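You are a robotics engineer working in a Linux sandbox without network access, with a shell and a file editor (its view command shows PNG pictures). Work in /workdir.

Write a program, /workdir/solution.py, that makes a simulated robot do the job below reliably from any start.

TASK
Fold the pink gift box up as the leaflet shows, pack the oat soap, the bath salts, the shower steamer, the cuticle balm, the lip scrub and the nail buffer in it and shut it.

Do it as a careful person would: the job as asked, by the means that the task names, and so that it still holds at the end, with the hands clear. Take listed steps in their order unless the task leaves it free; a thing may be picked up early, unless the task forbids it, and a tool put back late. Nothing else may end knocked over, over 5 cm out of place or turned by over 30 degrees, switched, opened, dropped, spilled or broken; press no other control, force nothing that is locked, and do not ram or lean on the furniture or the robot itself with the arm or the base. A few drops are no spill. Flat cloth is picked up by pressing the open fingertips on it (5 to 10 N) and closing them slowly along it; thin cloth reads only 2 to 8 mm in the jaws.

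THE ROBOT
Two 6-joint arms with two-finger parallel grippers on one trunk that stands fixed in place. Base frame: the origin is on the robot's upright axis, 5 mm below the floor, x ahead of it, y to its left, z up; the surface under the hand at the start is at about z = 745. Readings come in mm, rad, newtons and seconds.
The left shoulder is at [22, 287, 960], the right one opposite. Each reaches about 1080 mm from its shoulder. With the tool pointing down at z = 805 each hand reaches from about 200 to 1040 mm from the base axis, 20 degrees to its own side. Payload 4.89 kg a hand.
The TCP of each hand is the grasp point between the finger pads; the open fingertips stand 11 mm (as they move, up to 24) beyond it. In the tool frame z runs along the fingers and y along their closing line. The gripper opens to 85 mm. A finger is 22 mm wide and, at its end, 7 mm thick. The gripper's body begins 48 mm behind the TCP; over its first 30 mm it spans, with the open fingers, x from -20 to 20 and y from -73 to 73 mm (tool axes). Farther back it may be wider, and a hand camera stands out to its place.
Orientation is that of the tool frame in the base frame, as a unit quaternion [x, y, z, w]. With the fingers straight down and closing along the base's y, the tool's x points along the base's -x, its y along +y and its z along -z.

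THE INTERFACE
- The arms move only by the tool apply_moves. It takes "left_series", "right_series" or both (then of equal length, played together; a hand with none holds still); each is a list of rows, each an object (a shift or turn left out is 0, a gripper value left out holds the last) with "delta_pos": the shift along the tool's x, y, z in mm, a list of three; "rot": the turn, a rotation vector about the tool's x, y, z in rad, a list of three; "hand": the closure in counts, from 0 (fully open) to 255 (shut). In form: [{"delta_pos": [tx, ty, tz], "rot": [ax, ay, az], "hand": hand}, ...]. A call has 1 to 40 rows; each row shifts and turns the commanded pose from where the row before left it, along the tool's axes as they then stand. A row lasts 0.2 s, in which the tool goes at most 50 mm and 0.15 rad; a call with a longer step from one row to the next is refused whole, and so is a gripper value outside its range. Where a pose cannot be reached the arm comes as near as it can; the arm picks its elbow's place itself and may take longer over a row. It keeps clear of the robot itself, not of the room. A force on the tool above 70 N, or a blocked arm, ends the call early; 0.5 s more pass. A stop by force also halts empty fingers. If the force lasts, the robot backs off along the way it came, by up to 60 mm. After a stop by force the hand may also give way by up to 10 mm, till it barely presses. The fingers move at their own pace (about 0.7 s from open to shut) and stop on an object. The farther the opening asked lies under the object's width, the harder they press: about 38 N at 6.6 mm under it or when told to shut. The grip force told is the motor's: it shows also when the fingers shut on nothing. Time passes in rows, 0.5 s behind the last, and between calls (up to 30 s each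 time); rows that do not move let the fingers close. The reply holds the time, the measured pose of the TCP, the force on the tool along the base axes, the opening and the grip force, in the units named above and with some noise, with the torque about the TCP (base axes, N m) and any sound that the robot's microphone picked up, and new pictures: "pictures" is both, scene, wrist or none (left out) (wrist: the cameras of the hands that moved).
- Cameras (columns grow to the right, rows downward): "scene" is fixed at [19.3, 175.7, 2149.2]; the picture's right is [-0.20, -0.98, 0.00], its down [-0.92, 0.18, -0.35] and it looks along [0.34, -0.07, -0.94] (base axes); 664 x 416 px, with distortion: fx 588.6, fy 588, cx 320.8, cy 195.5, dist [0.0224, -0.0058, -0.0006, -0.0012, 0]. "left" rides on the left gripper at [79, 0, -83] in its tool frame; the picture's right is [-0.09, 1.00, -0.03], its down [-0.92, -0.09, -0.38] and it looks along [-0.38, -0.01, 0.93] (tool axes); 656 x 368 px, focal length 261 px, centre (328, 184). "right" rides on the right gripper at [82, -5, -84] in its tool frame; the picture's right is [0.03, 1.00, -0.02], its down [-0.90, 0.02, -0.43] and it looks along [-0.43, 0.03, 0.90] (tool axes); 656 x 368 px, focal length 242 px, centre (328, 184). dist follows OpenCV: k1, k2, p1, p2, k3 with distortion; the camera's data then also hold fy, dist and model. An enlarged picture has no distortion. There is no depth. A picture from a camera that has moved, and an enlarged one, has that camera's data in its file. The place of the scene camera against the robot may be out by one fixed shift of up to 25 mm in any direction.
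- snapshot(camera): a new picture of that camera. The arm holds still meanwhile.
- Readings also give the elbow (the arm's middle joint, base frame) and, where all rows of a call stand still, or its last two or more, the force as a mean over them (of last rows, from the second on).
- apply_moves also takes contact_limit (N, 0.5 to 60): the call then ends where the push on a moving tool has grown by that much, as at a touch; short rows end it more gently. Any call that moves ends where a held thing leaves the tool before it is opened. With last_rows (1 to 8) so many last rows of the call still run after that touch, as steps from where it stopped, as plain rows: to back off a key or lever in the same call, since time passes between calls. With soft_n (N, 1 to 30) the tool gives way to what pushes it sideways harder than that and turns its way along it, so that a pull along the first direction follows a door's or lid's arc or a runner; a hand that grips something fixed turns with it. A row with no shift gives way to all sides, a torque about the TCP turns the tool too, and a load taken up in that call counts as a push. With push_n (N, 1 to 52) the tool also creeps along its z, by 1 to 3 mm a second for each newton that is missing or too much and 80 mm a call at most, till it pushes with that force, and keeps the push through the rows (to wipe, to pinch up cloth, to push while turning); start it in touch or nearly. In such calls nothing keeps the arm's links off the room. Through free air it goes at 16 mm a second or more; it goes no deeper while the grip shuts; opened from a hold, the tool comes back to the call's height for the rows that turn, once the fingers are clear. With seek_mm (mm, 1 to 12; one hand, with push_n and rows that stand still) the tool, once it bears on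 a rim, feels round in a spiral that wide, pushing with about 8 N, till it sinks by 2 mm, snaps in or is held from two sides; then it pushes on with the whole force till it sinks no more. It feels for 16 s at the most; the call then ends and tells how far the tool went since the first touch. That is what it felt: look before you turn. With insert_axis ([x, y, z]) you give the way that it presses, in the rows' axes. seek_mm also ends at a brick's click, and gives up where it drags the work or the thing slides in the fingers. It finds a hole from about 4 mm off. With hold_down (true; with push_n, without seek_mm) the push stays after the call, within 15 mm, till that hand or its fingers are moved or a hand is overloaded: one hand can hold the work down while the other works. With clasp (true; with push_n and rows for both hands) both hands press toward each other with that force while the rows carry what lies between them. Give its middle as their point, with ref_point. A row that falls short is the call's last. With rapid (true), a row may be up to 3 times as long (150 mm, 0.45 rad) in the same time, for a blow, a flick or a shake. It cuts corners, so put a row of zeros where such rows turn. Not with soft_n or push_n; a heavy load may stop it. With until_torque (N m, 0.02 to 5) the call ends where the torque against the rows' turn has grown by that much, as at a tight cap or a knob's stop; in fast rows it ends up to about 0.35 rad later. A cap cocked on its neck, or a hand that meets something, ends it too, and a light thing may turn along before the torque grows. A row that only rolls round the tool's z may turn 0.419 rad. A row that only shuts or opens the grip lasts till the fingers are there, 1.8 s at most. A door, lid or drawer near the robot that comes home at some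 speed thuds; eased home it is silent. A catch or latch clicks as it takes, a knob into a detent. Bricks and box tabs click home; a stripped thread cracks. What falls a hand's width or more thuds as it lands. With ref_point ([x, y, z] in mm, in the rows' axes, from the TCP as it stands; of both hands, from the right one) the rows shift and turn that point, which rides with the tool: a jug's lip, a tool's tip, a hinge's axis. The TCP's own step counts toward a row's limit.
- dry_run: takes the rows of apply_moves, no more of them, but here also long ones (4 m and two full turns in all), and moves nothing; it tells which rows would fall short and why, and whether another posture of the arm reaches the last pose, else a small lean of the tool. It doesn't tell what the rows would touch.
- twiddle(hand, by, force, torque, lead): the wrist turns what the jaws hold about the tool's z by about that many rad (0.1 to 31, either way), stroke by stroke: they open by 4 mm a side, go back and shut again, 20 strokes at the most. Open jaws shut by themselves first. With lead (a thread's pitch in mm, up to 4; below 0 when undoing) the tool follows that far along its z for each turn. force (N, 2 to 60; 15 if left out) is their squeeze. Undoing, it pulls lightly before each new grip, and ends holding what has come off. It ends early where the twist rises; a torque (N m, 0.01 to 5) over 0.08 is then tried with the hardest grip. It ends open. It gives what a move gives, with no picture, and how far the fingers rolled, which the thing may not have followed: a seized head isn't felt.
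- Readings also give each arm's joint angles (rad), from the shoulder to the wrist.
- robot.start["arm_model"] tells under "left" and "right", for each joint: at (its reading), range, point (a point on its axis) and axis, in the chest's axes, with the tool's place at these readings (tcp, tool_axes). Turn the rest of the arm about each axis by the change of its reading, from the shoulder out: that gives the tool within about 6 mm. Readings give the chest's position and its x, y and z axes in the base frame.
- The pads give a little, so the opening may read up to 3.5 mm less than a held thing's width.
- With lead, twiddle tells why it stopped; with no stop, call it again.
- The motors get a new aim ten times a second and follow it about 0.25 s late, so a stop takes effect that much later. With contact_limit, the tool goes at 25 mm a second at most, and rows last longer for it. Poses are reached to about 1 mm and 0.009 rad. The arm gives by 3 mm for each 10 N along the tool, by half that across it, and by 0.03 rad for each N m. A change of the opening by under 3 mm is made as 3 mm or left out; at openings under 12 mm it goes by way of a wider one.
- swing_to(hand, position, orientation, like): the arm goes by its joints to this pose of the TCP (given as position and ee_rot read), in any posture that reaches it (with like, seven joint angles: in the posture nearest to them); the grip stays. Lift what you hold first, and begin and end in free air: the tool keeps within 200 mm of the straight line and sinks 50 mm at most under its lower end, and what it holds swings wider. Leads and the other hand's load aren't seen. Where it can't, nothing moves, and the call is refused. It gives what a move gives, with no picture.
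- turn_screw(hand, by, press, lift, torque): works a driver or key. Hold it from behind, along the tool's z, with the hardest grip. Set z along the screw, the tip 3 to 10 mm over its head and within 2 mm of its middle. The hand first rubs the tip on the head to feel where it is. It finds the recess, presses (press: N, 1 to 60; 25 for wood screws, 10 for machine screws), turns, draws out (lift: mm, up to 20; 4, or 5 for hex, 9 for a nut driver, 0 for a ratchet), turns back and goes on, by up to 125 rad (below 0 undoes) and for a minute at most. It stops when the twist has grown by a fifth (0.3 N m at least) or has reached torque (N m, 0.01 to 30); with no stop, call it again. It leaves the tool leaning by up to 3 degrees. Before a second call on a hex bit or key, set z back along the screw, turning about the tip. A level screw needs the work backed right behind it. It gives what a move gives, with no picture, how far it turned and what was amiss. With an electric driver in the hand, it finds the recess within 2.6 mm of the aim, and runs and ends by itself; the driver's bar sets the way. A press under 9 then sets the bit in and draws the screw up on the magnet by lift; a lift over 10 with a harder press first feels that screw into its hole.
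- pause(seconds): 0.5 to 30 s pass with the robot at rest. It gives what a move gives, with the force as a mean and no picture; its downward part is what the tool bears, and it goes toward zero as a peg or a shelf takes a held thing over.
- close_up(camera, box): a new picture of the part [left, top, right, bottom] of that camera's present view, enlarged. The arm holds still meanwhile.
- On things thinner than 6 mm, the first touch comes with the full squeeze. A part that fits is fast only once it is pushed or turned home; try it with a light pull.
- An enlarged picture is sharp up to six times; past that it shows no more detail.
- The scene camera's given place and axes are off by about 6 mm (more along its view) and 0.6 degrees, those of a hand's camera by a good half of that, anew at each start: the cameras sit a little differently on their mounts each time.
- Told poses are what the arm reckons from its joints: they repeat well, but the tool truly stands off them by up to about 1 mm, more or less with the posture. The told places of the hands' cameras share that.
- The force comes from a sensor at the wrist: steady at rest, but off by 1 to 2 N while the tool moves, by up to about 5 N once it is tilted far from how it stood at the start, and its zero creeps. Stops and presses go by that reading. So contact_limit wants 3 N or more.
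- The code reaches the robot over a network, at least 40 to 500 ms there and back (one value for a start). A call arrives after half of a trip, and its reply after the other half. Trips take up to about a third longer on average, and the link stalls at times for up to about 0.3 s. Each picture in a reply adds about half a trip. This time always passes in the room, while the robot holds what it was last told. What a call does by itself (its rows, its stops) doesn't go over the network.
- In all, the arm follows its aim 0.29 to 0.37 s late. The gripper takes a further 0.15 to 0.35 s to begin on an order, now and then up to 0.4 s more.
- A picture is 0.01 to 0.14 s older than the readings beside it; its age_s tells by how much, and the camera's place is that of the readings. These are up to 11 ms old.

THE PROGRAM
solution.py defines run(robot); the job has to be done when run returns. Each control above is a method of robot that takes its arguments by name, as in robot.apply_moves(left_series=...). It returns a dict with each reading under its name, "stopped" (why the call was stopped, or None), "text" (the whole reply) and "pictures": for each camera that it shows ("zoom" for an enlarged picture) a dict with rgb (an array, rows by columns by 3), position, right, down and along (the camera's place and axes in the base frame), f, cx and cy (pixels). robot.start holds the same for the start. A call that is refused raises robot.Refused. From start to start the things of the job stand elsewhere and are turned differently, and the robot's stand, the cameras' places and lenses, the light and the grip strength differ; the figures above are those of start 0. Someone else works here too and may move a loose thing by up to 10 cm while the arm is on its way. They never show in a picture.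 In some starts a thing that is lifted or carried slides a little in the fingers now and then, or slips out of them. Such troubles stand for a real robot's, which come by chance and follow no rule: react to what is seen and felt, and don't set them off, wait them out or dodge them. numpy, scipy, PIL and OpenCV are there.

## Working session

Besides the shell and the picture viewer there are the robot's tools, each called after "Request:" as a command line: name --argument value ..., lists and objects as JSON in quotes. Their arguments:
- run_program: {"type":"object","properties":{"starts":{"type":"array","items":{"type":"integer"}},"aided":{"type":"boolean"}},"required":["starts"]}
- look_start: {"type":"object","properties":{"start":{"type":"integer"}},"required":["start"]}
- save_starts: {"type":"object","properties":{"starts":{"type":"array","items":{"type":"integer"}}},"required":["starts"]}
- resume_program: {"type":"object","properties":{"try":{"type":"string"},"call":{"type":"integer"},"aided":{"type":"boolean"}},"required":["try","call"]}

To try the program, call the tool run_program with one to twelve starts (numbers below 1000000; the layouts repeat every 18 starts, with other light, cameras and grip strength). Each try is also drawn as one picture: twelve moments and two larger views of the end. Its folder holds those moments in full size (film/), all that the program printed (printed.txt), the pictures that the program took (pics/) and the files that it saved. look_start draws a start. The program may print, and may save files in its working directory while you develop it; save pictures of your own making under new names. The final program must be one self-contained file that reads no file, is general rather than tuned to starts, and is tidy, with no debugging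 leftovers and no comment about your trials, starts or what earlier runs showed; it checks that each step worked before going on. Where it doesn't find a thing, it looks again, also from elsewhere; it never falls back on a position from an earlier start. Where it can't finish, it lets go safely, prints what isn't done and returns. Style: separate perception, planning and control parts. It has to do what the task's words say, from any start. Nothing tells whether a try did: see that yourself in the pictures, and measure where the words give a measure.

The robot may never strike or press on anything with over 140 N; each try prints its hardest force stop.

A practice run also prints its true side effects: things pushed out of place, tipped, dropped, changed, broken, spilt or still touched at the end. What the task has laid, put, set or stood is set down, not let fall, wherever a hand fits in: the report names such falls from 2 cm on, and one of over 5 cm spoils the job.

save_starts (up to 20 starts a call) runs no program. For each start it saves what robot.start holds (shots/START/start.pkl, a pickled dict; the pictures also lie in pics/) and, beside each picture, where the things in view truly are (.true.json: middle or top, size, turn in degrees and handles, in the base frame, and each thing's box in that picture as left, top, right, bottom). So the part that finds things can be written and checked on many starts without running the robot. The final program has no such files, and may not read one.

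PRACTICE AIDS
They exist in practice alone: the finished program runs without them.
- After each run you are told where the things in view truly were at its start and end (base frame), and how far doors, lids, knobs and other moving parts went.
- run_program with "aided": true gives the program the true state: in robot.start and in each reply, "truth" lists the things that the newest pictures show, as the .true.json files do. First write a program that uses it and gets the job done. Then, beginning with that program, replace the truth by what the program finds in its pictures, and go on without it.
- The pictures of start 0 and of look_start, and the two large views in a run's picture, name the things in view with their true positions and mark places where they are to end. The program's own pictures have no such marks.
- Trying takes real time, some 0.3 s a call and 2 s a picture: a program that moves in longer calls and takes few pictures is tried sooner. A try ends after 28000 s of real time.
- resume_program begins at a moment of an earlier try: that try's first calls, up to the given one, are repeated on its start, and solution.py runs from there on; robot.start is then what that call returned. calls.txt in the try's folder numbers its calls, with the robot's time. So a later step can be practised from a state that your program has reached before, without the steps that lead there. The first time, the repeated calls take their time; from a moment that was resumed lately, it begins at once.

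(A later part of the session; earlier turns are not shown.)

```bash
cd /workdir; cat src/f_job.py
```

```text
# ============================================================================= job

TRIES = 4
BASE = Box.flat(0, 0, 0, 0)                 # for a hand that works in the base frame
OVER_THINGS = 40 + GRIP_HEIGHT              # the fingertips' heights while they carry a thing
OVER_WALLS = RIM + 14 + GRIP_HEIGHT
GATE = -HALF_Y - 55                         # from here, before the front wall, a thing is lifted over it


class Bench:
    """The arms at the table, and what is known of the box and of the things round it."""

    def __init__(self, robot):
        self.arms = Arms(robot)
        self.mounts = {hand: np.zeros(6) for hand in HANDS}
        self.box = Box.flat(550.0, 200.0, 742.0, 0.0)
        self.room = Room.around(self.box)
        self.things = {}                    # those still to be packed
        self.packed = []                    # the rims of the others, in the box's frame
        self.grip = None                    # the pose in which the last thing was taken
        self.busy = set()
        self.failed = []                    # the plans that went wrong

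    def travel(self, hand, goal, height=None):
        """Take a hand over everything, or at that height, to a pose; the other hand makes way if it is free."""
        level = self.room.level + height if height else max(self.box.bounds()[1][2], self.room.level + RIM) + 25
        other = OTHER[hand]
        for last_try in (False, False, True):
            path, clearance = route(self.room, hand, self.arms.aim[hand], goal, level, self.arms.pose(other))
            if clearance < AMPLE and not self.busy:
                self.busy = {hand}
                self.park(other)
                self.busy = set()
                path, clearance = route(self.room, hand, self.arms.aim[hand], goal, level, self.arms.pose(other))
            if clearance <= 0:
                raise Setback(f"the {hand} hand has no free way")
            try:
                return self.arms.move({hand: path}, rest=1)
            except Setback:
                if last_try:
                    raise

    def park(self, hand):
        if np.linalg.norm(self.arms.aim[hand].p - self.room.rest(hand).p) > 20:
            self.travel(hand, self.room.rest(hand))

    def hands_up(self):
        """Let go, and lift the hands off the box, the higher one first."""
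        self.busy = set()
        for hand in sorted(HANDS, key=lambda name: -self.arms.aim[name].p[2]):
            aim = self.arms.aim[hand]
            lacking = self.room.level + LIFTED - aim.point()[2]
            if lacking > 10:
                self.arms.move({hand: [aim.raised(lacking)]}, step=20)

    def view(self, hand):
        return View(hand, self.arms.picture(hand), self.mounts[hand], self.box)

    def look(self, hand, target, height, yaw=0, pitch=12):
        self.travel(hand, viewpoint(self.room, hand, target, height, yaw, pitch).opened(0))
        return self.view(hand)

    def find_blank(self):
        level = self.room.level
        self.arms.move({hand: [aim.raised(max(0, level + 370 - aim.p[2])).opened(0)]
                        for hand, aim in self.arms.aim.items()})
        self.arms.move({hand: [self.room.rest(hand)] for hand in HANDS})
        for x, y in ((550, 200), (400, 200), (720, 200), (550, 0), (550, 400)):
            view = self.look("left", vec(x, y, level), 500)
            box = search_box(view, Box.flat(x, y, level, 0), 350, range(-60, 61, 3))
            fit = fit_outline([view], box, {"x": 30, "y": 30, "z": 10, "yaw": 5})
            if fit.good:
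                self.box, self.room = fit.box, Room.around(fit.box)
                return view
        raise Failure("the blank is not in sight")

    def survey(self):
        """Find the blank and the things, feel the table's level and learn how the cameras sit."""
        first = self.find_blank()
        self.perform(Task([Way(hand, Probe()) for hand in HANDS]), self.feel_level)
        for _ in range(TRIES):
            middle = self.box.point((0, 60, 0))
            views = [self.look("left", middle, 360, yaw) for yaw in (-80, 0, 80)]
            views += [self.look("right", self.box.point((-30, -60, 0)), 360, yaw) for yaw in (90, 0, -50)]
            box = search_box(views[1], self.box, 130, range(-30, 31, 2))
            fit = fit_outline(views, box, {"x": 30, "y": 30, "yaw": 5}, self.mounts)
            if fit.good and fit.share > 0.85:
                break
        else:
            raise Failure("the views of the blank do not agree")
        self.box, self.mounts = fit.box, fit.mounts
        views.append(first)
        self.room = Room.around(self.box)._replace(near=near_edge(views, self.box), far=free_depth(views, self.box))
        self.look_for(list(KINDS))

    def feel_level(self, hand, probe):
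        self.box["z"] += hand.touch(probe.at(0), 14) - CARD
        self.room = Room.around(self.box)

    def look_for(self, names):
        """Find these things, which lie beside the box or have fallen into it, from one place after another."""
        found = {}
        self.park("left")
        for shift in ((0, 0), (-90, 0), None, (90, 0), (0, 180), (0, -180)):
            known = [thing.top for thing in (found or self.things).values()] or [self.box.origin - (0, 350, 0)]
            target = vec(*np.mean(known, axis=0)[:2] + shift, self.room.level) if shift else self.box.origin
            views = [self.look("right", target + aside, 380, yaw)
                     for aside, yaw in (((70, 0, 0), 90), ((0, -70, 0), 0))]
            for name, thing in find_things(views, list(KINDS), target, self.room.level + BOARD, 240).items():
                if name in names:
                    found[name] = max(thing, found.get(name, thing), key=lambda t: t.score)
            if len(found) == len(names):
                self.things = found
                self.room = self.room._replace(things=np.array([thing.top for thing in found.values()]))
                return
        raise Failure(f"not in sight: {', '.join(sorted({*names} - {*found}))}")

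    def sight(self, thing, radius=25):
        """The thing as the right hand's camera shows it now, if it is near the expected place."""
        level = thing.top[2] - thing.kind.height
        return find_things([self.view("right")], [thing.name], thing.top, level, radius, 0.4).get(thing.name)

    def inspect(self, y=0, **sought):
        """Look at the box from above its spine, to renew its place and folds; `sought` folds may lie in a range."""
        for aside, height, yaw in ((0, 340, 0), (0, 380, -60), (-60, 440, 40)):
            target = self.box.point((aside, y, 0))
            self.park("right")
            view = self.look("left", target, height, self.box["yaw"] + yaw, 17)
            fit = locate(view, self.box, sought)
            if fit.good:
                moved, self.box = np.linalg.norm(fit.box.origin - self.box.origin), fit.box
                if moved < 30:
                    return
        raise Failure("the box is not to be made out")

    def confirm(self, hand, strict=False):
        """Make sure, from where that hand is, that the box has not been moved, or else only a little."""
        rocked = self.box["floor"] > 0
        fit = fit_outline([self.view(hand)], self.box, {"x": 6, "y": 6, "yaw": 1.5, "floor": 5 if rocked else 0.1})
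        shifted = fit.good and np.linalg.norm(fit.box.origin - self.box.origin) > 6
        if fit.share < 0.4 or (strict and shifted):
            raise Setback("the box is not where it was")
        if shifted or (fit.good and rocked):
            self.box = fit.box

    def plan(self, task):
        return plan_task(self.room, self.box, shunning(task, self.failed))

    def perform(self, task, work, check=False):
        """Have one hand hold the box down, if the task asks for it, and the other do the work."""
        way, hold, margin = plan = self.plan(task)
        holder = OTHER[way.hand]
        if margin < -AMPLE:
            raise Failure("the hands have no room")
        try:
            if hold:
                self.travel(holder, self.box.pose(hold.pose.raised(LIFTED + 3 * self.box["back wall"])))
                self.busy.add(holder)
                if hold.force:
                    self.hold_down(Hand(self.arms, self.box, Way(holder, None)), hold)
            else:
                self.park(holder)
            self.travel(way.hand, self.box.pose(way.poses()[0]))
            self.busy.add(way.hand)
            if check:
                self.confirm(way.hand)
            work(Hand(self.arms, self.box, way), way.motion)
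        except Setback:
            self.failed.append(plan)
            self.arms.move({way.hand: [self.arms.aim[way.hand].opened(20)]}, rest=2)
            raise
        finally:
            self.hands_up()

    def hold_down(self, hand, hold):
        height = hand.touch(hold.pose, 3)
        if height > 5:
            raise Setback(f"the {hand.name} hand came down on something")
        hand.press(hold.pose.raised(height), hold.force)
        if hold.pose.point()[1] > HALF_Y:
            self.box = self.box.but(LID_FLAT)


class Job(Bench):
    """The steps of the job; each one looks at its result and tries again if need be."""

    def attempt(self, task, work):
        """Do a task once, sliding the box first if it is out of reach; tells whether all went as planned."""
        try:
            if self.plan(task).margin < 0:
                self.make_room([task])
            self.perform(task, work, check=True)
            return True
        except Setback as setback:
            print(f"setback: {setback}")
            return False

    def make_room(self, tasks):
        standing = [side for side in SIDES if self.box[f"{side} wall"] > 75]
        for _ in range(2):
            place = plan_place(self.room, self.box, tasks) if standing else self.box
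            if place != self.box:
                self.slide(place, standing)
            if np.linalg.norm(place.origin - self.box.origin) < 10 and abs(place["yaw"] - self.box["yaw"]) < 4:
                return

    def slide(self, place, sides, holds=()):
        ways = [way._replace(cost=way.cost - comfort(self.room, way.hand, way.poses(), [place]).min())
                for way in pinch_task(sides, (0, -45, 45)).ways]
        try:
            self.perform(Task(ways, holds), partial(pinch_wall, place=place), check=True)
            self.box = place
        except Setback as setback:
            print(f"setback: {setback}")
        self.inspect()

    def pull_free(self, side):
        """Draw the blank out from under the things' board, while the other hand keeps that in place."""
        for _ in range(TRIES):
            place = off_board(self.room, self.box)
            self.slide(place, [side], board_holds(self.box, place, self.things.values()))
            self.look_for(list(self.things))
            if self.room.apart(self.box) > BOARD_RIM + 8:
                return
        raise Failure("the board lies on the blank")

    def fold(self, name, wanted, plan, y=0, along=()):
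        """Fold a panel till it rests between the wanted angles; `plan` gives the task and the work for a try."""
        for _ in range(TRIES):
            before = self.box
            done = self.attempt(*plan(self.box[name]))
            self.box = self.box.but({key: before[key] for key in LID_FLAT})
            if done:
                self.box = self.box.but({name: np.mean(wanted), **dict(along)})
            self.inspect(y, **{name: (-40, 0) if "ear" in name else (0, wanted[1])})
            if wanted[0] <= self.box[name] <= wanted[1]:
                return
        raise Failure(f"the {name} rests at {self.box[name]:.0f} degrees")

    def fold_sides(self):
        def ease(side):
            ear = self.box.point((SIDES[side] * (HALF_X + HEIGHT / 2), -HALF_Y - HEIGHT / 2, 0))
            return self.plan(wall_task(side)).margin + min(*np.linalg.norm(self.room.things - ear, axis=1), 90)

        first, second = sorted(SIDES, key=ease, reverse=True)
        try:
            self.fold_side(first)
        except Failure as reason:
            print(f"setback: {reason}")
            first, second = second, first
            self.fold_side(first)
        if self.room.apart(self.box) < BOARD_RIM / 2:
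            self.pull_free(first)
        ears = [ear_task(*ear) for ear in itertools.product(SIDES, ENDS)]
        self.make_room([wall_task(second), front_task(), roll_task(), *ears])
        self.fold_side(second)

    def fold_side(self, side):
        self.fold(f"{side} wall", (86, 100), lambda start: (wall_task(side), partial(fold_flap, start=start, dwell=18)),
                  along={f"{side} {end} ear": SPLAY for end in ENDS})

    def fold_ears(self, end):
        for side in ("far", "near"):
            self.fold(f"{side} {end} ear", (60, 120),
                      lambda start: (ear_task(side, end, start), turn_ear), 70 * ENDS[end])

    def square_sides(self):
        for side in SIDES:
            self.fold(f"{side} wall", (87, 92.5), lambda start: (pinch_task([side], [-50]), pinch_wall))

    def fold_front(self):
        self.fold("front wall", (29, 55), lambda start: (front_task(start), lift_edge))
        for earlier in range(TRIES):
            self.square_sides()
            self.attempt(roll_task(creased=earlier > 0), roll_front)
            if self.arms.clicks:
                self.box = self.box.but(LATCHED)
                self.inspect()
                return
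            self.inspect(-60, **{"front wall": (20, 90), "wall top": (0, 90), "inner wall": (0, 90)})
        raise Failure("the inner wall did not click home")

    def fold_back(self):
        self.make_room([tip_task(), wing_task("near"), wing_task("far"), tuck_task(), pack_task(), shut_task()])
        self.fold("back wall", (10, 34), lambda start: (tip_task(), pinch_wall), 200)

    def fold_lid_flaps(self):
        for side in ("far", "near"):
            self.fold(f"{side} wing", (87, 101),
                      lambda start: (wing_task(side), partial(fold_flap, start=start, dwell=12)), 220)
        self.fold("tuck flap", (60, 82),
                  lambda start: (tuck_task(), partial(fold_flap, start=start, dwell=2 * (start > 8))), 220)

    def transfer(self, name):
        others = [thing for thing in self.things.values() if thing.name != name]
        return plan_transfer(self.room, self.box, self.things[name], others, self.packed)

    def pack_thing(self, name):
        """Take a thing to its slot, looking at it before the grip, in the grip and where it is set down."""
        hand, pick = Hand(self.arms, BASE, Way("right", None)), self.transfer(name).pick
        self.travel("right", pick.shifted(-75 * pick.R[:, 2]), OVER_WALLS)
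        thing = self.sight(self.things[name])
        if not thing:
            raise Setback("it is not where it was")
        self.things[name] = thing
        pick, put, *_ = self.transfer(name)
        self.grip = take_hold(hand, pick, thing.kind)
        if np.linalg.norm((self.sight(thing, 45) or thing).top - thing.top) > 11:
            hand.move(self.grip, rest=2)
            raise Setback("it was gripped by its end")
        hand.move(self.grip.raised(34).opened(0), step=12)
        if not self.arms.holds("right"):
            raise Setback("it slipped out")
        self.carry_in(hand, put.opened(0))
        put_down(hand, put, -self.box.axes[:, 0])
        meant = thing._replace(top=self.box.point(next_slot(self.packed, thing) + (0, 0, thing.kind.height)))
        self.things[name] = self.sight(meant) or meant
        if self.things[name] is meant:
            raise Setback("it is not where it was put")

    def carry_in(self, hand, put):
        """Carry the held thing low up to the tray, make sure of the tray's place and lift the thing over its wall."""
        gate = put.shifted((GATE - self.box.local(put.p)[1]) * self.box.axes[:, 1])
        height = OVER_THINGS if self.box.local(self.grip.p)[1] < GATE else OVER_WALLS
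        self.travel("right", gate.raised(height - GRIP_HEIGHT), height)
        self.confirm("left", strict=True)
        hand.move(gate.raised(OVER_WALLS - GRIP_HEIGHT), put.raised(OVER_WALLS - GRIP_HEIGHT), put.raised(35), step=35)

    def put_back(self):
        if self.arms.holds("right"):
            self.travel("right", self.grip.raised(35).opened(0), OVER_WALLS)
            put_down(Hand(self.arms, BASE, Way("right", None)), self.grip, np.zeros(3))

    def tick_off(self, set_down):
        """Count as packed what was just set down well in the tray, and what lies there out of the fingers' reach."""
        for name, thing in list(self.things.items()):
            rim = self.box.local(thing.rim()[0])
            astray = np.linalg.norm((rim.mean(axis=0) - next_slot(self.packed, thing))[:2])
            tidy = name == set_down and clear_of_flaps(rim) and (astray < 12 or len(self.things) == 1)
            if in_tray(self.box, thing) and (tidy or self.transfer(name).free == 0):
                self.packed.append(rim)
                del self.things[name]

    def pack(self):
        self.look_for(list(KINDS))
        setbacks = dict.fromkeys(KINDS, 0)
        for _ in range(len(KINDS) + 2 * TRIES):
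            name = max(self.things, key=lambda n: (100 * in_tray(self.box, self.things[n])
                                                   + self.transfer(n).score - 15 * setbacks[n]))
            try:
                self.pack_thing(name)
                self.tick_off(name)
            except Setback as setback:
                print(f"setback with the {name}: {setback}")
                setbacks[name] += 1
                self.put_back()
                self.hands_up()
                self.inspect()
                self.look_for(list(self.things))
                self.tick_off(None)
            if not self.things:
                return
        raise Failure(f"not packed: {', '.join(self.things)}")

    def shut(self):
        self.inspect(60)
        for _ in range(TRIES):
            if self.attempt(shut_task(self.box["lid"]), shut_lid):
                self.box = self.box.but({"back wall": 90, "lid": 90, "tuck flap": 90})
            self.inspect(200, **{"back wall": (10, 90), "lid": (0, 90), "tuck flap": (0, 90)})
            if self.box["back wall"] + self.box["lid"] > 174:
                return
        raise Failure("the lid springs open")

    def push_back(self):
        for _ in range(TRIES):
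            corners = self.box.point([(-HALF_X, y, 0) for y in (-HALF_Y, HALF_Y)])
            overhang = -self.room.inside(corners).min()
            if overhang < 0:
                return
            self.attempt(push_task(overhang + 15), push_box)
            self.inspect()
        raise Failure("the box hangs over the table's edge")

    def steps(self):
        return [("find the blank and the things", self.survey),
                ("fold the side walls up", self.fold_sides),
                ("turn the front ears in", partial(self.fold_ears, "front")),
                ("fold the front wall over the ears", self.fold_front),
                ("turn the back ears in", partial(self.fold_ears, "back")),
                ("fold the back wall", self.fold_back),
                ("fold the lid's wings and tuck flap", self.fold_lid_flaps),
                ("pack the things", self.pack),
                ("shut the lid", self.shut),
                ("leave the box well on the table", self.push_back)]

    def withdraw(self):
        self.put_back()
        self.hands_up()
        for hand in HANDS:
            self.park(hand)


def run(robot):
    job = Job(robot)
    steps = job.steps()
    try:
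        while steps:
            steps[0][1]()
            print(f"done: {steps.pop(0)[0]}")
    except (Failure, robot.Refused) as reason:
        print(f"not done, because {reason}: {'; '.join(name for name, _ in steps)}")
    try:
        job.withdraw()
    except (Failure, robot.Refused) as reason:
        print(f"the hands stay where they are, because {reason}")
```

```bash
cd /workdir; cat src/e_control.py
```

```text
# ========================================================================= control

GIVE = vec(0.15, 0.15, 0.3)         # how far the arm gives for each newton, along the tool's axes
MOST_ROWS = 40
STANDOFF = 6.0                      # a fingertip comes down so far from where it starts to feel for an edge
HOVER = 0.25                        # and keeps so far over the table's height as felt through the card
ROLLED_WALL = 7.1                   # the jaws read less than this on the fully rolled front wall


class Setback(Failure):
    """A motion did not go as planned; it is worth looking and trying again."""


def nearest_on_line(start, goal, point):
    way = goal.p - start.p
    return Pose(start.p + way * ((point - start.p) @ way) / max(way @ way, 1e-9), goal.R)


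class Arms:
    """Both arms, with the poses that they were last told to keep."""

    def __init__(self, robot):
        self.robot, self.reading = robot, robot.start
        self.aim = {hand: self.pose(hand) for hand in HANDS}
        self.asked_gap = dict.fromkeys(HANDS, OPEN)
        self.clicks = 0

    def pose(self, hand):
        return Pose(vec(*self.reading[f"{hand}_position"]),
                    Rotation.from_quat(self.reading[f"{hand}_ee_rot"]).as_matrix())

    def force(self, hand):
        return vec(*self.reading[f"{hand}_ft_force"])

    def gap(self, hand):
        return self.reading[f"{hand}_finger_gap"]

    def holds(self, hand):
        return self.asked_gap[hand] == 0 and self.gap(hand) > 12

    def picture(self, hand):
        return self.robot.snapshot(camera=hand)["pictures"][hand]

    def wait(self, seconds):
        self.reading = self.robot.pause(seconds=seconds)

    def move(self, paths, step=45, swing=8.4, rest=0, limit=None):
        """Follow the paths and rest some rows. With a limit, tell whether such a push ended the move."""
        tracks = {hand: track + track[-1:] * rest for hand, track in waypoints(self.aim, paths, step, swing).items()}
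        hitches = 0
        while any(tracks.values()):
            starts = dict(self.aim)
            stopped = self._send({hand: track[:MOST_ROWS] for hand, track in tracks.items()}, limit)
            done = MOST_ROWS
            if stopped:
                self._take_up_again(tracks)
                harmless = "held thing" in stopped or any(f"({hand} hand)" in stopped for hand in {*HANDS} - {*tracks})
                if limit and "as was asked" in stopped:
                    for hand, track in tracks.items():
                        self.aim[hand] = nearest_on_line(starts[hand], track[-1], self.aim[hand].p)
                    return True
                hitches += 1
                if not harmless or hitches > 4:
                    raise Setback(stopped)
                row = re.search(r"row (\d+)", stopped)
                done = int(row[1]) - 1 if row else min(MOST_ROWS, *map(len, tracks.values())) - 1
            tracks = {hand: track[done:] for hand, track in tracks.items()}
        self._check_arrival(paths)
        return False

    def _check_arrival(self, hands):
        """A row out of reach leaves the arm keeping another pose than it was told."""
        def astray(hand):
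            offsets = [self.pose(hand).point(at) - self.aim[hand].point(at) for at in ((0, 0, 0), CAMERA)]
            return np.linalg.norm(offsets, axis=1).max() > 4 + 0.7 * np.linalg.norm(self.force(hand))

        if any(map(astray, hands)):
            self.wait(0.5)
        short = {hand: self.pose(hand) for hand in hands if astray(hand)}
        if short:
            self.aim.update(short)
            raise Setback("an arm fell short of its goal")

    def _send(self, tracks, limit):
        arguments = {"contact_limit": limit} if limit else {}
        for hand, track in tracks.items():
            arguments[f"{hand}_series"] = [self._row(hand, pose) for pose in track]
        self.reading = self.robot.apply_moves(**arguments)
        self.clicks += self.reading["text"].count("click")
        return self.reading["stopped"]

    def _row(self, hand, pose):
        """The step to a pose, rounded as the robot would round it, so that no error adds up unnoticed."""
        aim = self.aim[hand]
        shift, by = ((pose.p - aim.p) @ aim.R).round(1), Rotation.from_matrix(aim.R.T @ pose.R).as_rotvec().round(3)
        row, gap = {"delta_pos": shift.tolist(), "rot": by.tolist()}, aim.gap
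        if pose.gap not in (None, gap):
            gap = self.asked_gap[hand] = pose.gap
            row["hand"] = round(255 * (1 - gap / OPEN))
        self.aim[hand] = Pose(aim.p + aim.R @ shift, aim.R @ turn(np.degrees(by)), gap)
        return row

    def _take_up_again(self, moved):
        """A stop makes both arms keep their measured poses, so a hand that pressed has to press anew."""
        before, self.aim = self.aim, {hand: self.pose(hand) for hand in HANDS}
        for hand in HANDS:
            if hand not in moved and np.linalg.norm(before[hand].p - self.aim[hand].p) > 2:
                self.move({hand: [before[hand]]}, step=3)


class Hand:
    """One hand at work on the box, with poses and forces in the box's frame."""

    def __init__(self, arms, box, way):
        self.arms, self.box, self.way, self.name = arms, box, way, way.hand
        self.zero = arms.force(self.name)

    def in_base(self, pose):
        return self.box.pose(self.way.pose(pose))

    def move(self, *poses, **how):
        return self.arms.move({self.name: [self.in_base(pose) for pose in poses]}, **how)

    def ease(self, *poses):
        """Go slowly where nothing should be in the way."""
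        if self.move(*poses, limit=7):
            raise Setback(f"the {self.name} hand met something")

    def force(self):
        return (self.arms.force(self.name) - self.zero) @ self.box.axes

    def beyond(self, pose):
        """From that pose to where the hand is."""
        return self.box.local(self.arms.pose(self.name).p) - pose.p

    def touch(self, pose, spare):
        """Feel for a surface, slowly within `spare` of the pose's height; gives how far over that it lies."""
        if not (self.move(pose.raised(spare), limit=7) or self.move(pose.raised(-spare - 4), step=1.8, limit=4)):
            raise Setback(f"the {self.name} hand felt nothing under it")
        return self.beyond(pose)[2]

    def press(self, pose, force):
        """From a pose in touch, press straight down with that force."""
        for gain in (1, 1.5, 1.5):
            excess = self.force() - (0, 0, force)
            if np.linalg.norm(excess) < 0.2 * force:
                break
            pose = pose.shifted(pose.R @ (gain * GIVE * (excess @ pose.R)))
            self.move(pose, step=3)


def feel_card(hand, motion):
    """The table's height, felt through the card: close to the shoulder the arm judders on the bare table.
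    A flap that hangs over the table's edge gives way, and is then felt at its crease."""
    for inward in (36, 58):
        flat = motion.on_edge(inward, 0, CARD)
        hand.move(flat.raised(12), flat.raised(3), step=25)
        for depth in range(1, 5):
            hand.move(flat.raised(-depth), step=1)
            firm, height = hand.force()[2] > 3.5, hand.beyond(flat)[2]
            if firm:
                break
        hand.move(flat.raised(12))
        if firm and height < 3:
            return height
    raise Setback("the card does not lie on the table")


def push_edge(hand, motion, push, hover, force):
    """Bring the fingertip, hovering at that height, against the card's edge till it pushes with that force."""
    z, touches, down, farthest = hover + 1.4, 0, 0, max(10, push + 12)
    hand.move(motion.on_edge(push - STANDOFF, 0, z), motion.on_edge(push - 2, 0, z), step=2)
    while push < farthest:
        excess = hand.beyond(motion.on_edge(push, 0, hover))[2]
        z += 0.35 * (down - 0.5) if down > 1.5 else -0.7 * excess
        hand.move(motion.on_edge(push, 0, z), step=2.4)
        ahead, down = hand.force() @ motion.outward, hand.force()[2]
        touches = touches + 1 if ahead > 4 > down else 0
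        if touches > 4 or (touches and ahead > force - 1.2):
            break
        push += np.clip((force - ahead) / 3, 0.7, 2)
    return (push, z) if touches else None


def follow_edge(hand, motion, push, z):
    """Carry the edge along its arc at an even push; tells whether it stayed on the finger far enough."""
    for start, end in zip(motion.stages, motion.stages[1:]):
        outward = motion.on_edge(0, start, 0).p - motion.on_edge(1, start, 0).p
        more = np.clip((motion.force - hand.force() @ outward) / 4, -1.5, 1.5) if start else 0
        shares = np.linspace(0, 1, 2 + max(1, int((end - start) / 6)))[1:]
        hand.move(*[motion.on_edge(push + more * s, start + (end - start) * s, z) for s in shares],
                  step=2.4 + start / 20)
        push += more
        carried = np.linalg.norm(hand.force()) > 2.5 and hand.force() @ outward > 1.5
        if not carried:
            break
    else:
        hand.arms.wait(motion.dwell)
    hand.move(motion.on_edge(push - 15, end, z))
    return carried or start >= motion.enough


def lift_edge(hand, motion):
    """Lift a flat panel by its edge; gives how far that edge lay from where it was expected."""
    hand.move(motion.on_edge(-9, 0, 14), rest=2)
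    hand.zero = hand.arms.force(hand.name)
    start, hover = -5.0, feel_card(hand, motion) + HOVER
    for more in (0, 1, 2, 0, 1, 2, -1, 1):
        hand.move(motion.on_edge(start - STANDOFF - 2, 0, 12), motion.on_edge(start - STANDOFF, 0, hover + 3), step=25)
        pushing = push_edge(hand, motion, start, hover, motion.force + more)
        if pushing:
            offset = hand.beyond(motion.on_edge(0, 0, 0))
            if follow_edge(hand, motion, *pushing):
                return motion.outward * (offset @ motion.outward) + (0, 0, max(offset[2], -1))
            start = -2 - offset @ motion.outward
        else:
            start, hover = max(start - 4, -12), hover - 0.15
    raise Setback("the card's edge kept slipping off the finger")


def fold_flap(hand, flap, start, dwell):
    if start < 8:
        flap = flap._replace(hinge=flap.hinge + lift_edge(hand, flap))
    hand.move(*flap.nearing(), step=25, rest=1)
    hand.move(*flap.folding(), rest=2)
    if dwell:
        hand.arms.wait(dwell)
    hand.move(*flap.leaving())


def turn_ear(hand, fork):
    hand.ease(fork.at(fork.start, 50))
    hand.move(fork.at(fork.start, 5), rest=1)
    hand.move(*fork.turning(fork.start, OVERFOLD))
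    hand.arms.wait(14)
    hand.move(*fork.turning(OVERFOLD, 90))
    hand.move(fork.at(90, 20), fork.at(90, 20).raised(55))


def pinch_wall(hand, pinch, place=None):
    """Take a side wall, which sets it upright; tip the tray or slide the box by it, and let go."""
    hand.ease(pinch.at(36))
    hand.move(pinch.at(8), rest=1)
    hand.move(pinch.at(0), rest=3)
    if pinch.tipping:
        hand.move(*pinch.tipped(), rest=5)
        hand.move(*pinch.tipped()[::-1])
    if place:
        hand.box = place
        hand.move(pinch.at(0), step=15, swing=3)
    hand.move(pinch.at(36), rest=1)
    hand.move(pinch.at(36).raised(65))


def roll_front(hand, roll):
    def follow(legs):
        for leg in legs:
            hand.move(*leg, step=6, swing=4.6, rest=1)
            if np.linalg.norm(hand.force()) > 28:
                raise Setback("the front wall jammed")

    hand.move(*roll.raising(), step=15)
    follow(roll.rolling())
    for _ in range(4):
        follow(roll.pinching())
        if hand.arms.gap(hand.name) < ROLLED_WALL:
            break
    hand.move(roll.leaving(15), rest=3)
    hand.move(roll.leaving(80))
    latch_front(hand, roll)


def latch_front(hand, roll):
    """Press on the wall's top, harder each time, till both tabs of the inner wall have clicked home."""
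    hand.move(roll.latching().raised(22), rest=3)
    resting = roll.latching().raised(hand.touch(roll.latching(), 3))
    for force in (12, 25, 45):
        hand.press(resting, force)
        hand.move(resting)
        if hand.arms.clicks >= 2:
            break
    hand.move(roll.latching().raised(30))


def take_hold(hand, pick, kind):
    """Feel the ground on both sides of a thing and grip it; gives the pose that it was gripped in."""
    hand.move(pick.raised(60))
    for gap in (pick.gap, pick.gap - 8):
        hand.move(pick.raised(35).opened(gap))
        ground = hand.touch(pick.raised(FINGER * abs(pick.R[2, 0]) - GRIP_HEIGHT).opened(gap), 6)
        if ground <= 6:
            break
    else:
        raise Setback("a finger came down on something")
    grip = pick.raised(ground).opened(gap)
    hand.move(grip, step=5)
    hand.move(grip.opened(0), rest=2)
    if not 0.8 * kind.height < hand.arms.gap(hand.name) < 1.25 * kind.width:
        hand.move(grip, rest=2)
        raise Setback("the grip was amiss")
    return grip


def put_down(hand, put, back):
    """Lower the held thing a little way back from its place, move it there just over the ground and let go."""
    for distance in (6, 16, 26):
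        entry = put.shifted(distance * back).opened(0)
        hand.move(entry.raised(35), step=15)
        if not hand.arms.holds(hand.name):
            raise Setback("the thing slipped out")
        ground = hand.touch(entry, 5)
        if ground < 14:
            hand.move(entry.raised(ground + 1.5), put.raised(ground + 1).opened(0), step=4)
            hand.move(put.raised(ground + 1).opened(hand.arms.gap(hand.name) + 10), rest=2)
            hand.move(put.raised(70).opened(None), step=20)
            return
        hand.move(entry.raised(35), step=15)
    raise Setback("the thing came down on something")


def push_box(hand, push):
    _, beside, *stroke = push.poses()
    hand.ease(beside)
    hand.move(*stroke, step=5)


def shut_lid(hand, shut):
    guide = Hand(hand.arms, hand.box, Way(OTHER[hand.name], shut))
    rim = guide.touch(shut.guide(30), 3)
    guide.move(shut.guide(30, 2.8).raised(rim), step=2)
    hand.move(*shut.raising(), step=25)
    hand.move(shut.raising()[-1], *shut.swinging(), step=15)
    for angle, tilt in shut.tucking():
        hand.arms.move({hand.name: [hand.in_base(shut.on_lid(angle))],
                        guide.name: [guide.in_base(shut.guide(tilt, 2.8).raised(rim))]}, swing=4.6)
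    guide.move(shut.guide(26).shifted((0, -3, 3)), shut.guide(26).shifted((0, -50, 30)))
    for angle in (83, 88, 90):
        hand.move(shut.on_lid(angle), step=4)
        if np.linalg.norm(hand.force()) > 12:
            break
    hand.arms.wait(12)
    hand.move(shut.on_lid(90).raised(60), step=15)
```

```bash
cd /workdir; cat src/b_perception.py
```

```text
# ====================================================================== perception

class View:
    """A picture from a hand's camera, with that camera's place."""

    def __init__(self, hand, picture, mount, box):
        self.hand = hand
        self.f, self.middle = picture["f"], vec(picture["cx"] - 0.5, picture["cy"] - 0.5)
        self.told = vec(*picture["position"]), np.column_stack([picture[k] for k in ("right", "down", "along")])
        self.correct(mount)
        self.rgb = cv2.GaussianBlur(np.asarray(picture["rgb"], np.float32), (0, 0), 0.8)
        red, green, blue = np.moveaxis(np.log(self.rgb + 6), -1, 0)
        pinkness = red + 0.5 * blue - 1.5 * green
        beside = self.silhouette(box.faces()) == 0
        beside |= beside.mean() < 0.02
        white = np.percentile(self.rgb[beside, 1], 90)
        lit = beside & (self.rgb[..., 1] > 0.6 * white)
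        table = np.percentile(pinkness[lit], 30, method="nearest")
        self.table = np.median(self.rgb[lit & (abs(pinkness - table) < 0.05)], axis=0)
        self.dark = self.rgb.max(axis=-1) < 0.33 * np.percentile(self.rgb[..., 1], 90)
        card = np.percentile(pinkness[~self.dark], 95)
        self.pink = (pinkness > table + np.clip((card - table) / 2, 0.07, 0.16)) & ~self.dark
        self.excess = self.rgb @ (vec(1, -1.5, 0.5) / self.table).astype(np.float32)
        self.evidence = np.where(self.dark, 0, np.where(self.pink, 1, -1)).astype(np.float32)

    def correct(self, mount):
        """Allow for the camera's turn and shift on its mount."""
        position, axes = self.told
        self.position, self.axes = position + axes @ mount[3:], axes @ turn(mount[:3])

    def project(self, points):
        q = (points - self.position) @ self.axes
        return self.middle + self.f * q[..., :2] / np.maximum(q[..., 2:], 10)

    def shadow(self, points, z):
        """Where the lines of sight through the points meet the level z."""
        rays = points - self.position
        return self.position + rays * (z - self.position[2]) / np.minimum(rays[..., 2:], -1e-3)

    def on_level(self, pixels, z):
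        rays = np.column_stack([(pixels - self.middle) / self.f, np.ones(len(pixels))])
        return self.shadow(self.position + rays @ self.axes.T, z)

    def silhouette(self, faces):
        return fill(self.rgb.shape[:2], [self.project(face) for face in faces])


def fill(shape, polygons):
    mask = np.zeros(shape, np.uint8)
    for polygon in polygons:
        cv2.fillPoly(mask, [np.round(polygon * 16).astype(np.int32)], 1, shift=4)
    return mask


def sample(image, pixels, outside=0.0):
    """The image's values at these (column, row) places."""
    at = np.asarray(pixels, np.float32)
    grid = at if at.ndim == 3 else at[:, None]
    values = cv2.remap(np.asarray(image, np.float32), grid, None, cv2.INTER_LINEAR, borderValue=(outside,) * 3)
    return values if at.ndim == 3 else values[:, 0]


def level_grid(middle, z, radius, step):
    """Points on a level, with x along the columns and y along the rows."""
    x, y = np.meshgrid(*[np.arange(-radius, radius + step / 2, step)] * 2)
    return np.stack([x + middle[0], y + middle[1], np.full_like(x, z)], axis=-1)


def search_box(view, box, radius, turns):
    """The place within that radius and those turns where the box covers the pink best."""
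    step, size = 5.0, 460
    evidence = sample(view.evidence, view.project(level_grid(box.origin, box["z"], radius + size, step)))
    best, found = -np.inf, box
    for by in turns:
        turned = box.but({"yaw": box["yaw"] + by})
        shadows = [(view.shadow(face, box["z"]) - box.origin + size)[:, :2] / step for face in turned.faces()]
        inside = fill((int(2 * size / step) + 1,) * 2, shadows).astype(np.float32)
        template = 2 * inside - cv2.dilate(inside, np.ones((11, 11)))
        _, score, _, at = cv2.minMaxLoc(cv2.matchTemplate(evidence, template, cv2.TM_CCORR))
        if score > best:
            best, found = score, turned.but(zip("xy", box.origin[:2] + vec(*at) * step - radius))
    return found


def search_fold(view, box, name, low, high):
    """The fold of one panel, as it is or between those angles, with which the box covers the pink best."""
    def score(angle):
        mask = view.silhouette(box.but({name: angle}).faces())
        return view.evidence[mask > 0].sum() - 0.3 * abs(angle - box[name])

    return box.but({name: max(box[name], *np.arange(low, high + 1, 2.0), key=score)})


class Match(NamedTuple):
    """Points of the box's outline and the pink edge that a view shows at each."""
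    view: View
    index: np.ndarray
    pixels: np.ndarray
    normals: np.ndarray
    expected: int

    def errors(self, points):
        return np.sum((self.view.project(points[self.index]) - self.pixels) * self.normals, axis=1)


def match_outline(view, box, reach):
    """Look for the pink's edge within `reach` pixels of each point on the box's silhouette."""
    points, directions = box.edges()
    pixels = view.project(points)
    normals = (view.project(points + directions) - pixels) @ [[0, 1], [-1, 0]]
    normals /= np.maximum(np.linalg.norm(normals, axis=1, keepdims=True), 1e-6)
    mask = view.silhouette(box.faces())
    normals[sample(mask, pixels + 3 * normals) > 0.5] *= -1
    outer = pixels[:, None] + normals[:, None] * vec(2, 4, 6)[:, None]
    index = np.flatnonzero((sample(mask | view.dark, outer, 1).max(axis=1) < 0.3)
                           & (sample(mask & ~view.dark, pixels - 3 * normals) > 0.7))
    if len(index) == 0:
        return Match(view, index, pixels[index], normals[index], 0)
    pixels, normals = pixels[index], normals[index]
    offsets = np.arange(-reach, reach + 0.1, 0.5)

    def across(image, shift):
        return sample(image, pixels[:, None] + normals[:, None] * (offsets + shift)[:, None])

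    drop = across(view.excess, -1) - across(view.excess, 1)
    edge = (across(view.evidence, -2.5) > 0.5) & (across(view.evidence, 3) < -0.5) & (drop > 0.015)
    peak = np.argmax(np.where(edge, drop * (1 - 0.5 * abs(offsets) / reach), 0), axis=1)
    weights = np.maximum(drop, 1e-6) ** 2 * (abs(offsets - offsets[peak, None]) <= 1.5)
    found = pixels + normals * (weights @ offsets / weights.sum(axis=1))[:, None]
    good = edge.any(axis=1)
    return Match(view, index[good], found[good], normals[good], len(index))


class Fit(NamedTuple):
    box: Box
    mounts: dict
    points: int
    share: float

    @property
    def good(self):
        return self.points >= 40 and self.share >= 0.6


MOUNT_SPREAD = vec(0.4, 0.4, 0.4, 4, 4, 4)


def fit_outline(views, box, spreads, mounts=None):
    """Fit the figures named in `spreads` to the views, and the cameras' mounts if given."""
    names, hands = list(spreads), list(mounts or ())
    prior = np.concatenate([[box[name] for name in names], np.zeros(6 * len(hands))])
    spread = np.concatenate([list(spreads.values())] + [MOUNT_SPREAD] * len(hands))
    values = np.concatenate([prior[:len(names)]] + [mounts[hand] for hand in hands])

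    def unpack(v):
        fitted = dict(zip(hands, v[len(names):].reshape(-1, 6)))
        for view in views:
            if view.hand in fitted:
                view.correct(fitted[view.hand])
        return box.but(zip(names, v)), fitted

    def errors(v, matches):
        points = unpack(v)[0].edges()[0]
        return np.concatenate([match.errors(points) for match in matches])

    def residuals(v, matches):
        e = errors(v, matches)
        return np.concatenate([np.sign(e) * np.sqrt(np.log1p(e ** 2)), (v - prior) / spread])

    for reach in (14, 8, 4):
        matches = [match_outline(view, unpack(values)[0], reach) for view in views]
        values = least_squares(residuals, values, args=(matches,), x_scale=spread, max_nfev=15).x
    near = int(np.sum(abs(errors(values, matches)) < 2))
    return Fit(*unpack(values), near, near / max(1, sum(match.expected for match in matches)))


def locate(view, box, sought):
    """Fit the box's place and folds to a view from above; `sought` gives ranges for uncertain folds."""
    def fit_from(guess):
        spreads = {name: 6 if "ear" in name else 1.5 for name in guess.loose()}
        spreads.update(dict.fromkeys(sought, 12), x=10, y=10, yaw=3)
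        rough = fit_outline([view], guess, spreads).box
        guess = box.but({key: rough[key] for key in ("x", "y", "yaw", *sought)})
        for name, (low, high) in sought.items():
            guess = search_fold(view, guess.but({name: box[name]}), name, low, high)
        return fit_outline([view], guess, spreads)

    fit = fit_from(box)
    if fit.share < 0.85:
        fit = max(fit, fit_from(search_box(view, box, 130, range(-40, 41, 2))), key=lambda f: f.share)
    return fit


def free_depth(views, box):
    """The x up to which the table is free behind the blank: the leaflet's pink drawings stand there."""
    own = max(face[:, 0].max() for face in box.faces())
    nearest = own + 170
    for view in views:
        rows, columns = np.nonzero(cv2.erode(view.pink.astype(np.uint8), np.ones((3, 3))))
        x, y, _ = view.on_level(np.column_stack([columns, rows]), box["z"] + 15).T
        x = np.sort(x[(x > own + 10) & (abs(y - box["y"]) < 300)])
        if len(x) > 20:
            nearest = min(nearest, x[20])
    return max(own, nearest - 45)


def near_edge(views, box):
    """The table's edge toward the robot: the line x = x0 + slope * y across which the views change most."""
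    xs, ys = np.meshgrid(np.arange(-400.0, -60), np.arange(-300.0, 450, 8))
    slopes, scores = np.arange(-0.35, 0.351, 0.01), []
    for slope in slopes:
        grid, total, count = box.origin + np.dstack([xs + slope * ys, ys, 0 * xs]), 0, 20
        for view in views:
            pixels = view.project(grid)
            shade = np.log(sample(view.rgb, pixels) / view.table + 0.04)
            usable = sample(~view.pink, pixels) > 0.99
            usable = usable[:, 4:] & usable[:, :-4] & (shade[:, 4:].max(axis=-1) > -1)
            step = np.linalg.norm(shade[:, 4:] - shade[:, :-4], axis=-1)
            total, count = total + (usable * step / (step + 0.15)).sum(axis=0), count + usable.sum(axis=0)
        scores.append(total / count)
    if np.max(scores) < 0.5:
        return Room.around(box).near
    row, column = np.unravel_index(np.argmax(scores), np.shape(scores))
    return box["x"] + xs[0, column + 2] - slopes[row] * box["y"], slopes[row]


class TopView:
    """A view redrawn as from straight above, at the level of the things' tops."""
    STEP = 1.5

    def __init__(self, view, middle, z, radius):
        grid = level_grid(middle, z, radius, self.STEP)
        self.corner = grid[0, 0]
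        pixels = view.project(grid)
        self.seen = cv2.erode(sample(np.ones_like(view.evidence), pixels), np.ones((7, 7))) > 0.99
        self.shade = np.log(sample(view.rgb / view.table, pixels) + 0.04)
        dx, dy = (cv2.Sobel(self.shade, -1, i, 1 - i) for i in (1, 0))
        self.tensor = np.dstack([(a * b).sum(axis=-1) * self.seen for a, b in ((dx, dx), (dx, dy), (dy, dy))])

    def cells(self, points):
        return (points - self.corner)[..., :2] / self.STEP

    @staticmethod
    def edge(tensor, normals):
        """From 0 to 1: how plainly the picture changes across, and not along, an outline."""
        x, y = normals[..., 0], normals[..., 1]
        across = tensor[..., 0] * x * x + 2 * tensor[..., 1] * x * y + tensor[..., 2] * y * y
        strength = np.sqrt(np.maximum(4 * across - 3 * (tensor[..., 0] + tensor[..., 2]), 0))
        return strength / (strength + 0.8)

    def likeness(self, kind, faint):
        """From 0 to 1: how well each cell's colour suits the kind, counting from that share of its depth."""
        chroma = self.shade[..., [0, 2]] - self.shade[..., [1]]
        full = np.linalg.norm(kind.colour)
        along, aside = np.moveaxis(chroma @ rz(bearing(vec(*kind.colour)))[:2, :2], -1, 0)
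        hue = np.exp(-(aside / (0.09 + 0.24 * abs(along))) ** 2)
        depth = np.clip((along / full - faint) / (0.5 - faint), 0, 1) * np.clip((1.6 * full + 0.2 - along) / 0.12, 0, 1)
        light = np.clip((self.shade.max(axis=-1) + 0.5) / 0.4, 0, 1)
        return (hue * depth * light * self.seen).astype(np.float32)

    def glare(self, kind):
        """Strong light washes a top's colour out; the paler the kind, the likelier it is to be that one."""
        bright = np.clip((self.shade.min(axis=-1) - 0.06) / 0.1, 0, 1)
        too_red = np.clip((self.shade[..., 0] - self.shade[..., 1] - max(kind.colour[0], 0.05)) / 0.04, 0, 1)
        return bright * (1 - too_red) * np.clip(0.17 / np.linalg.norm(kind.colour), 0.5, 1)


def spot_thing(tops, name, trust):
    """For each cell, how well a thing of that name fits there at its best turn, and that turn.

    Its top has sharp edges all round and the right colour or a glare, and that colour ends there.
    Any colour counts for as much as `trust`.
    """
    def patch(outline):
        return fill((65, 65), [outline[:, :2] / step + 32]).astype(np.float32)

    def mean_over(image, kernel):
        return cv2.filter2D(image, -1, kernel / kernel.sum())

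    kind, step = KINDS[name], TopView.STEP
    yaws = vec(0) if kind.round else np.arange(0, 90 if kind.width == kind.length else 180, 10.0)
    scores, counts = 0, 0
    for top in tops:
        pale = np.maximum(top.likeness(kind, 0), np.maximum(top.glare(kind), trust))
        deep, edges, layers = top.likeness(kind, 0.38), {}, []
        for yaw in yaws:
            points, normals = Thing(name, np.zeros(3), yaw, 1, 0).rim()
            runs = np.zeros((4,) + pale.shape, np.float32)
            for i, (cell, normal) in enumerate(zip(np.round(points / step).astype(int), normals)):
                key = round(bearing(normal)) % 180
                if key not in edges:
                    edges[key] = cv2.dilate(top.edge(top.tensor, normal).astype(np.float32), np.ones((3, 3)))
                runs[i // 8] += np.roll(edges[key], (-cell[1], -cell[0]), (0, 1)) / 8
            colour = mean_over(pale, patch(points))
            around = mean_over(deep, patch(points + 14 * normals) - patch(points + 6 * normals))
            layers.append(runs.prod(axis=0) ** 0.25 * colour * np.clip(1.2 - 2 * around, 0, 1))
        whole = cv2.erode(top.seen.astype(np.uint8), np.ones((31, 31)))
        scores, counts = scores + np.array(layers) * whole, counts + whole
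    scores = scores / np.maximum(counts, 1)
    return scores.max(axis=0), yaws[scores.argmax(axis=0)]


def refine_thing(tops, thing):
    """Climb to the place, turn and size at which the top's rim lies on the sharpest edges."""
    def sharpness(t):
        points, normals = t.rim()
        return sum(top.edge(sample(top.tensor, top.cells(points)), normals).sum() for top in tops)

    for size in (2, 2, 1, 1, 1, 0.5, 0.5):
        changes = size * np.vstack([np.zeros(4), np.eye(4), -np.eye(4)])
        thing = max((thing._replace(top=thing.top + (dx, dy, 0), yaw=thing.yaw + 2 * by,
                                    scale=np.clip(thing.scale + 0.03 * grow, 0.88, 1.12))
                     for dx, dy, by, grow in changes), key=sharpness)
    return thing


def find_things(views, names, middle, level, radius, trust=0.0):
    """The things of these names that lie on that level, within `radius` of `middle`."""
    z = level + np.mean([KINDS[name].height for name in names])
    tops = [TopView(view, middle, z, radius + 40) for view in views]
    grid = level_grid(middle, z, radius + 40, TopView.STEP)
    free = np.linalg.norm(grid[..., :2] - middle[:2], axis=-1) <= radius
    maps, found = {name: spot_thing(tops, name, trust) for name in names}, {}
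    while maps:
        name = max(maps, key=lambda n: (maps[n][0] * free).max())
        scores, yaws = maps.pop(name)
        cell = np.unravel_index((scores * free).argmax(), free.shape)
        if scores[cell] * free[cell] < (0.2 if trust else 0.3):
            break
        found[name] = refine_thing(tops, Thing(name, grid[cell], yaws[cell], 1.0, scores[cell]))
        free &= np.linalg.norm(grid - grid[cell], axis=-1) > 28
    return found
```

```bash
cd /workdir; cat runs/092_start3000/printed.txt; cat runs/092_start3002/printed.txt; ls runs/092_start3000 runs/092_start3000/pics | head -150 | tr '\n' ' '
```

```text
done: find the blank and the things
done: fold the side walls up
done: turn the front ears in
done: fold the front wall over the ears
done: turn the back ears in
done: fold the back wall
done: fold the lid's wings and tuck flap
setback with the oat soap: it was gripped by its end
setback with the oat soap: it was gripped by its end
setback with the oat soap: it was gripped by its end
setback with the oat soap: it was gripped by its end
setback with the oat soap: it was gripped by its end
setback with the oat soap: it was gripped by its end
setback with the oat soap: it was gripped by its end
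setback with the oat soap: it was gripped by its end
setback with the oat soap: it was gripped by its end
not done, because not packed: oat soap: pack the things; shut the lid; leave the box well on the table
done: find the blank and the things
done: fold the side walls up
done: turn the front ears in
done: fold the front wall over the ears
done: turn the back ears in
done: fold the back wall
done: fold the lid's wings and tuck flap
done: pack the things
done: shut the lid
done: leave the box well on the table
runs/092_start3000: calls.txt film film.png pics printed.txt solution.py  runs/092_start3000/pics: 000_left.json 000_left.png 000_right.json 000_right.png 000_scene.json 000_scene.png 005_left.json 005_left.png 013_left.json 013_left.png 015_left.json 015_left.png 018_left.json 018_left.png 022_right.json 022_right.png 024_right.json 024_right.png 027_right.json 027_right.png 030_right.json 030_right.png 032_right.json 032_right.png 043_left.json 043_left.png 077_left.json 077_left.png 087_left.json 087_left.png 099_left.json 099_left.png 103_right.json 103_right.png 105_right.json 105_right.png 109_left.json 109_left.png 118_left.json 118_left.png 128_left.json 128_left.png 160_left.json 160_left.png 169_left.json 169_left.png 181_left.json 181_left.png 190_right.json 190_right.png 202_left.json 202_left.png 211_right.json 211_right.png 274_left.json 274_left.png 276_left.json 276_left.png 284_left.json 284_left.png 286_left.json 286_left.png 293_left.json 293_left.png 302_right.json 302_right.png 329_left.json 329_left.png 338_left.json 338_left.png 349_left.json 349_left.png 357_left.json 357_left.png 368_left.json 368_left.png 370_left.json 370_left.png 379_left.json 379_left.png 382_right.json 382_right.png 393_left.json 393_left.png 402_left.json 402_left.png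 432_left.json 432_left.png 442_left.json 442_left.png 474_left.json 474_left.png 484_left.json 484_left.png 513_left.json 513_left.png 516_right.json 516_right.png 518_right.json 518_right.png 520_right.json 520_right.png 527_right.json 527_right.png 530_left.json 530_left.png 538_right.json 538_right.png 540_right.json 540_right.png 548_right.json 548_right.png 551_left.json 551_left.png 559_right.json 559_right.png 561_right.json 561_right.png 568_right.json 568_right.png 571_left.json 571_left.png 579_right.json 579_right.png 581_right.json 581_right.png 589_right.json 589_right.png 594_left.json 594_left.png 597_right.json 597_right.png 599_right.json 599_right.png 601_right.json 601_right.png 608_right.json 608_right.png 611_left.json 611_left.png 620_right.json 
```

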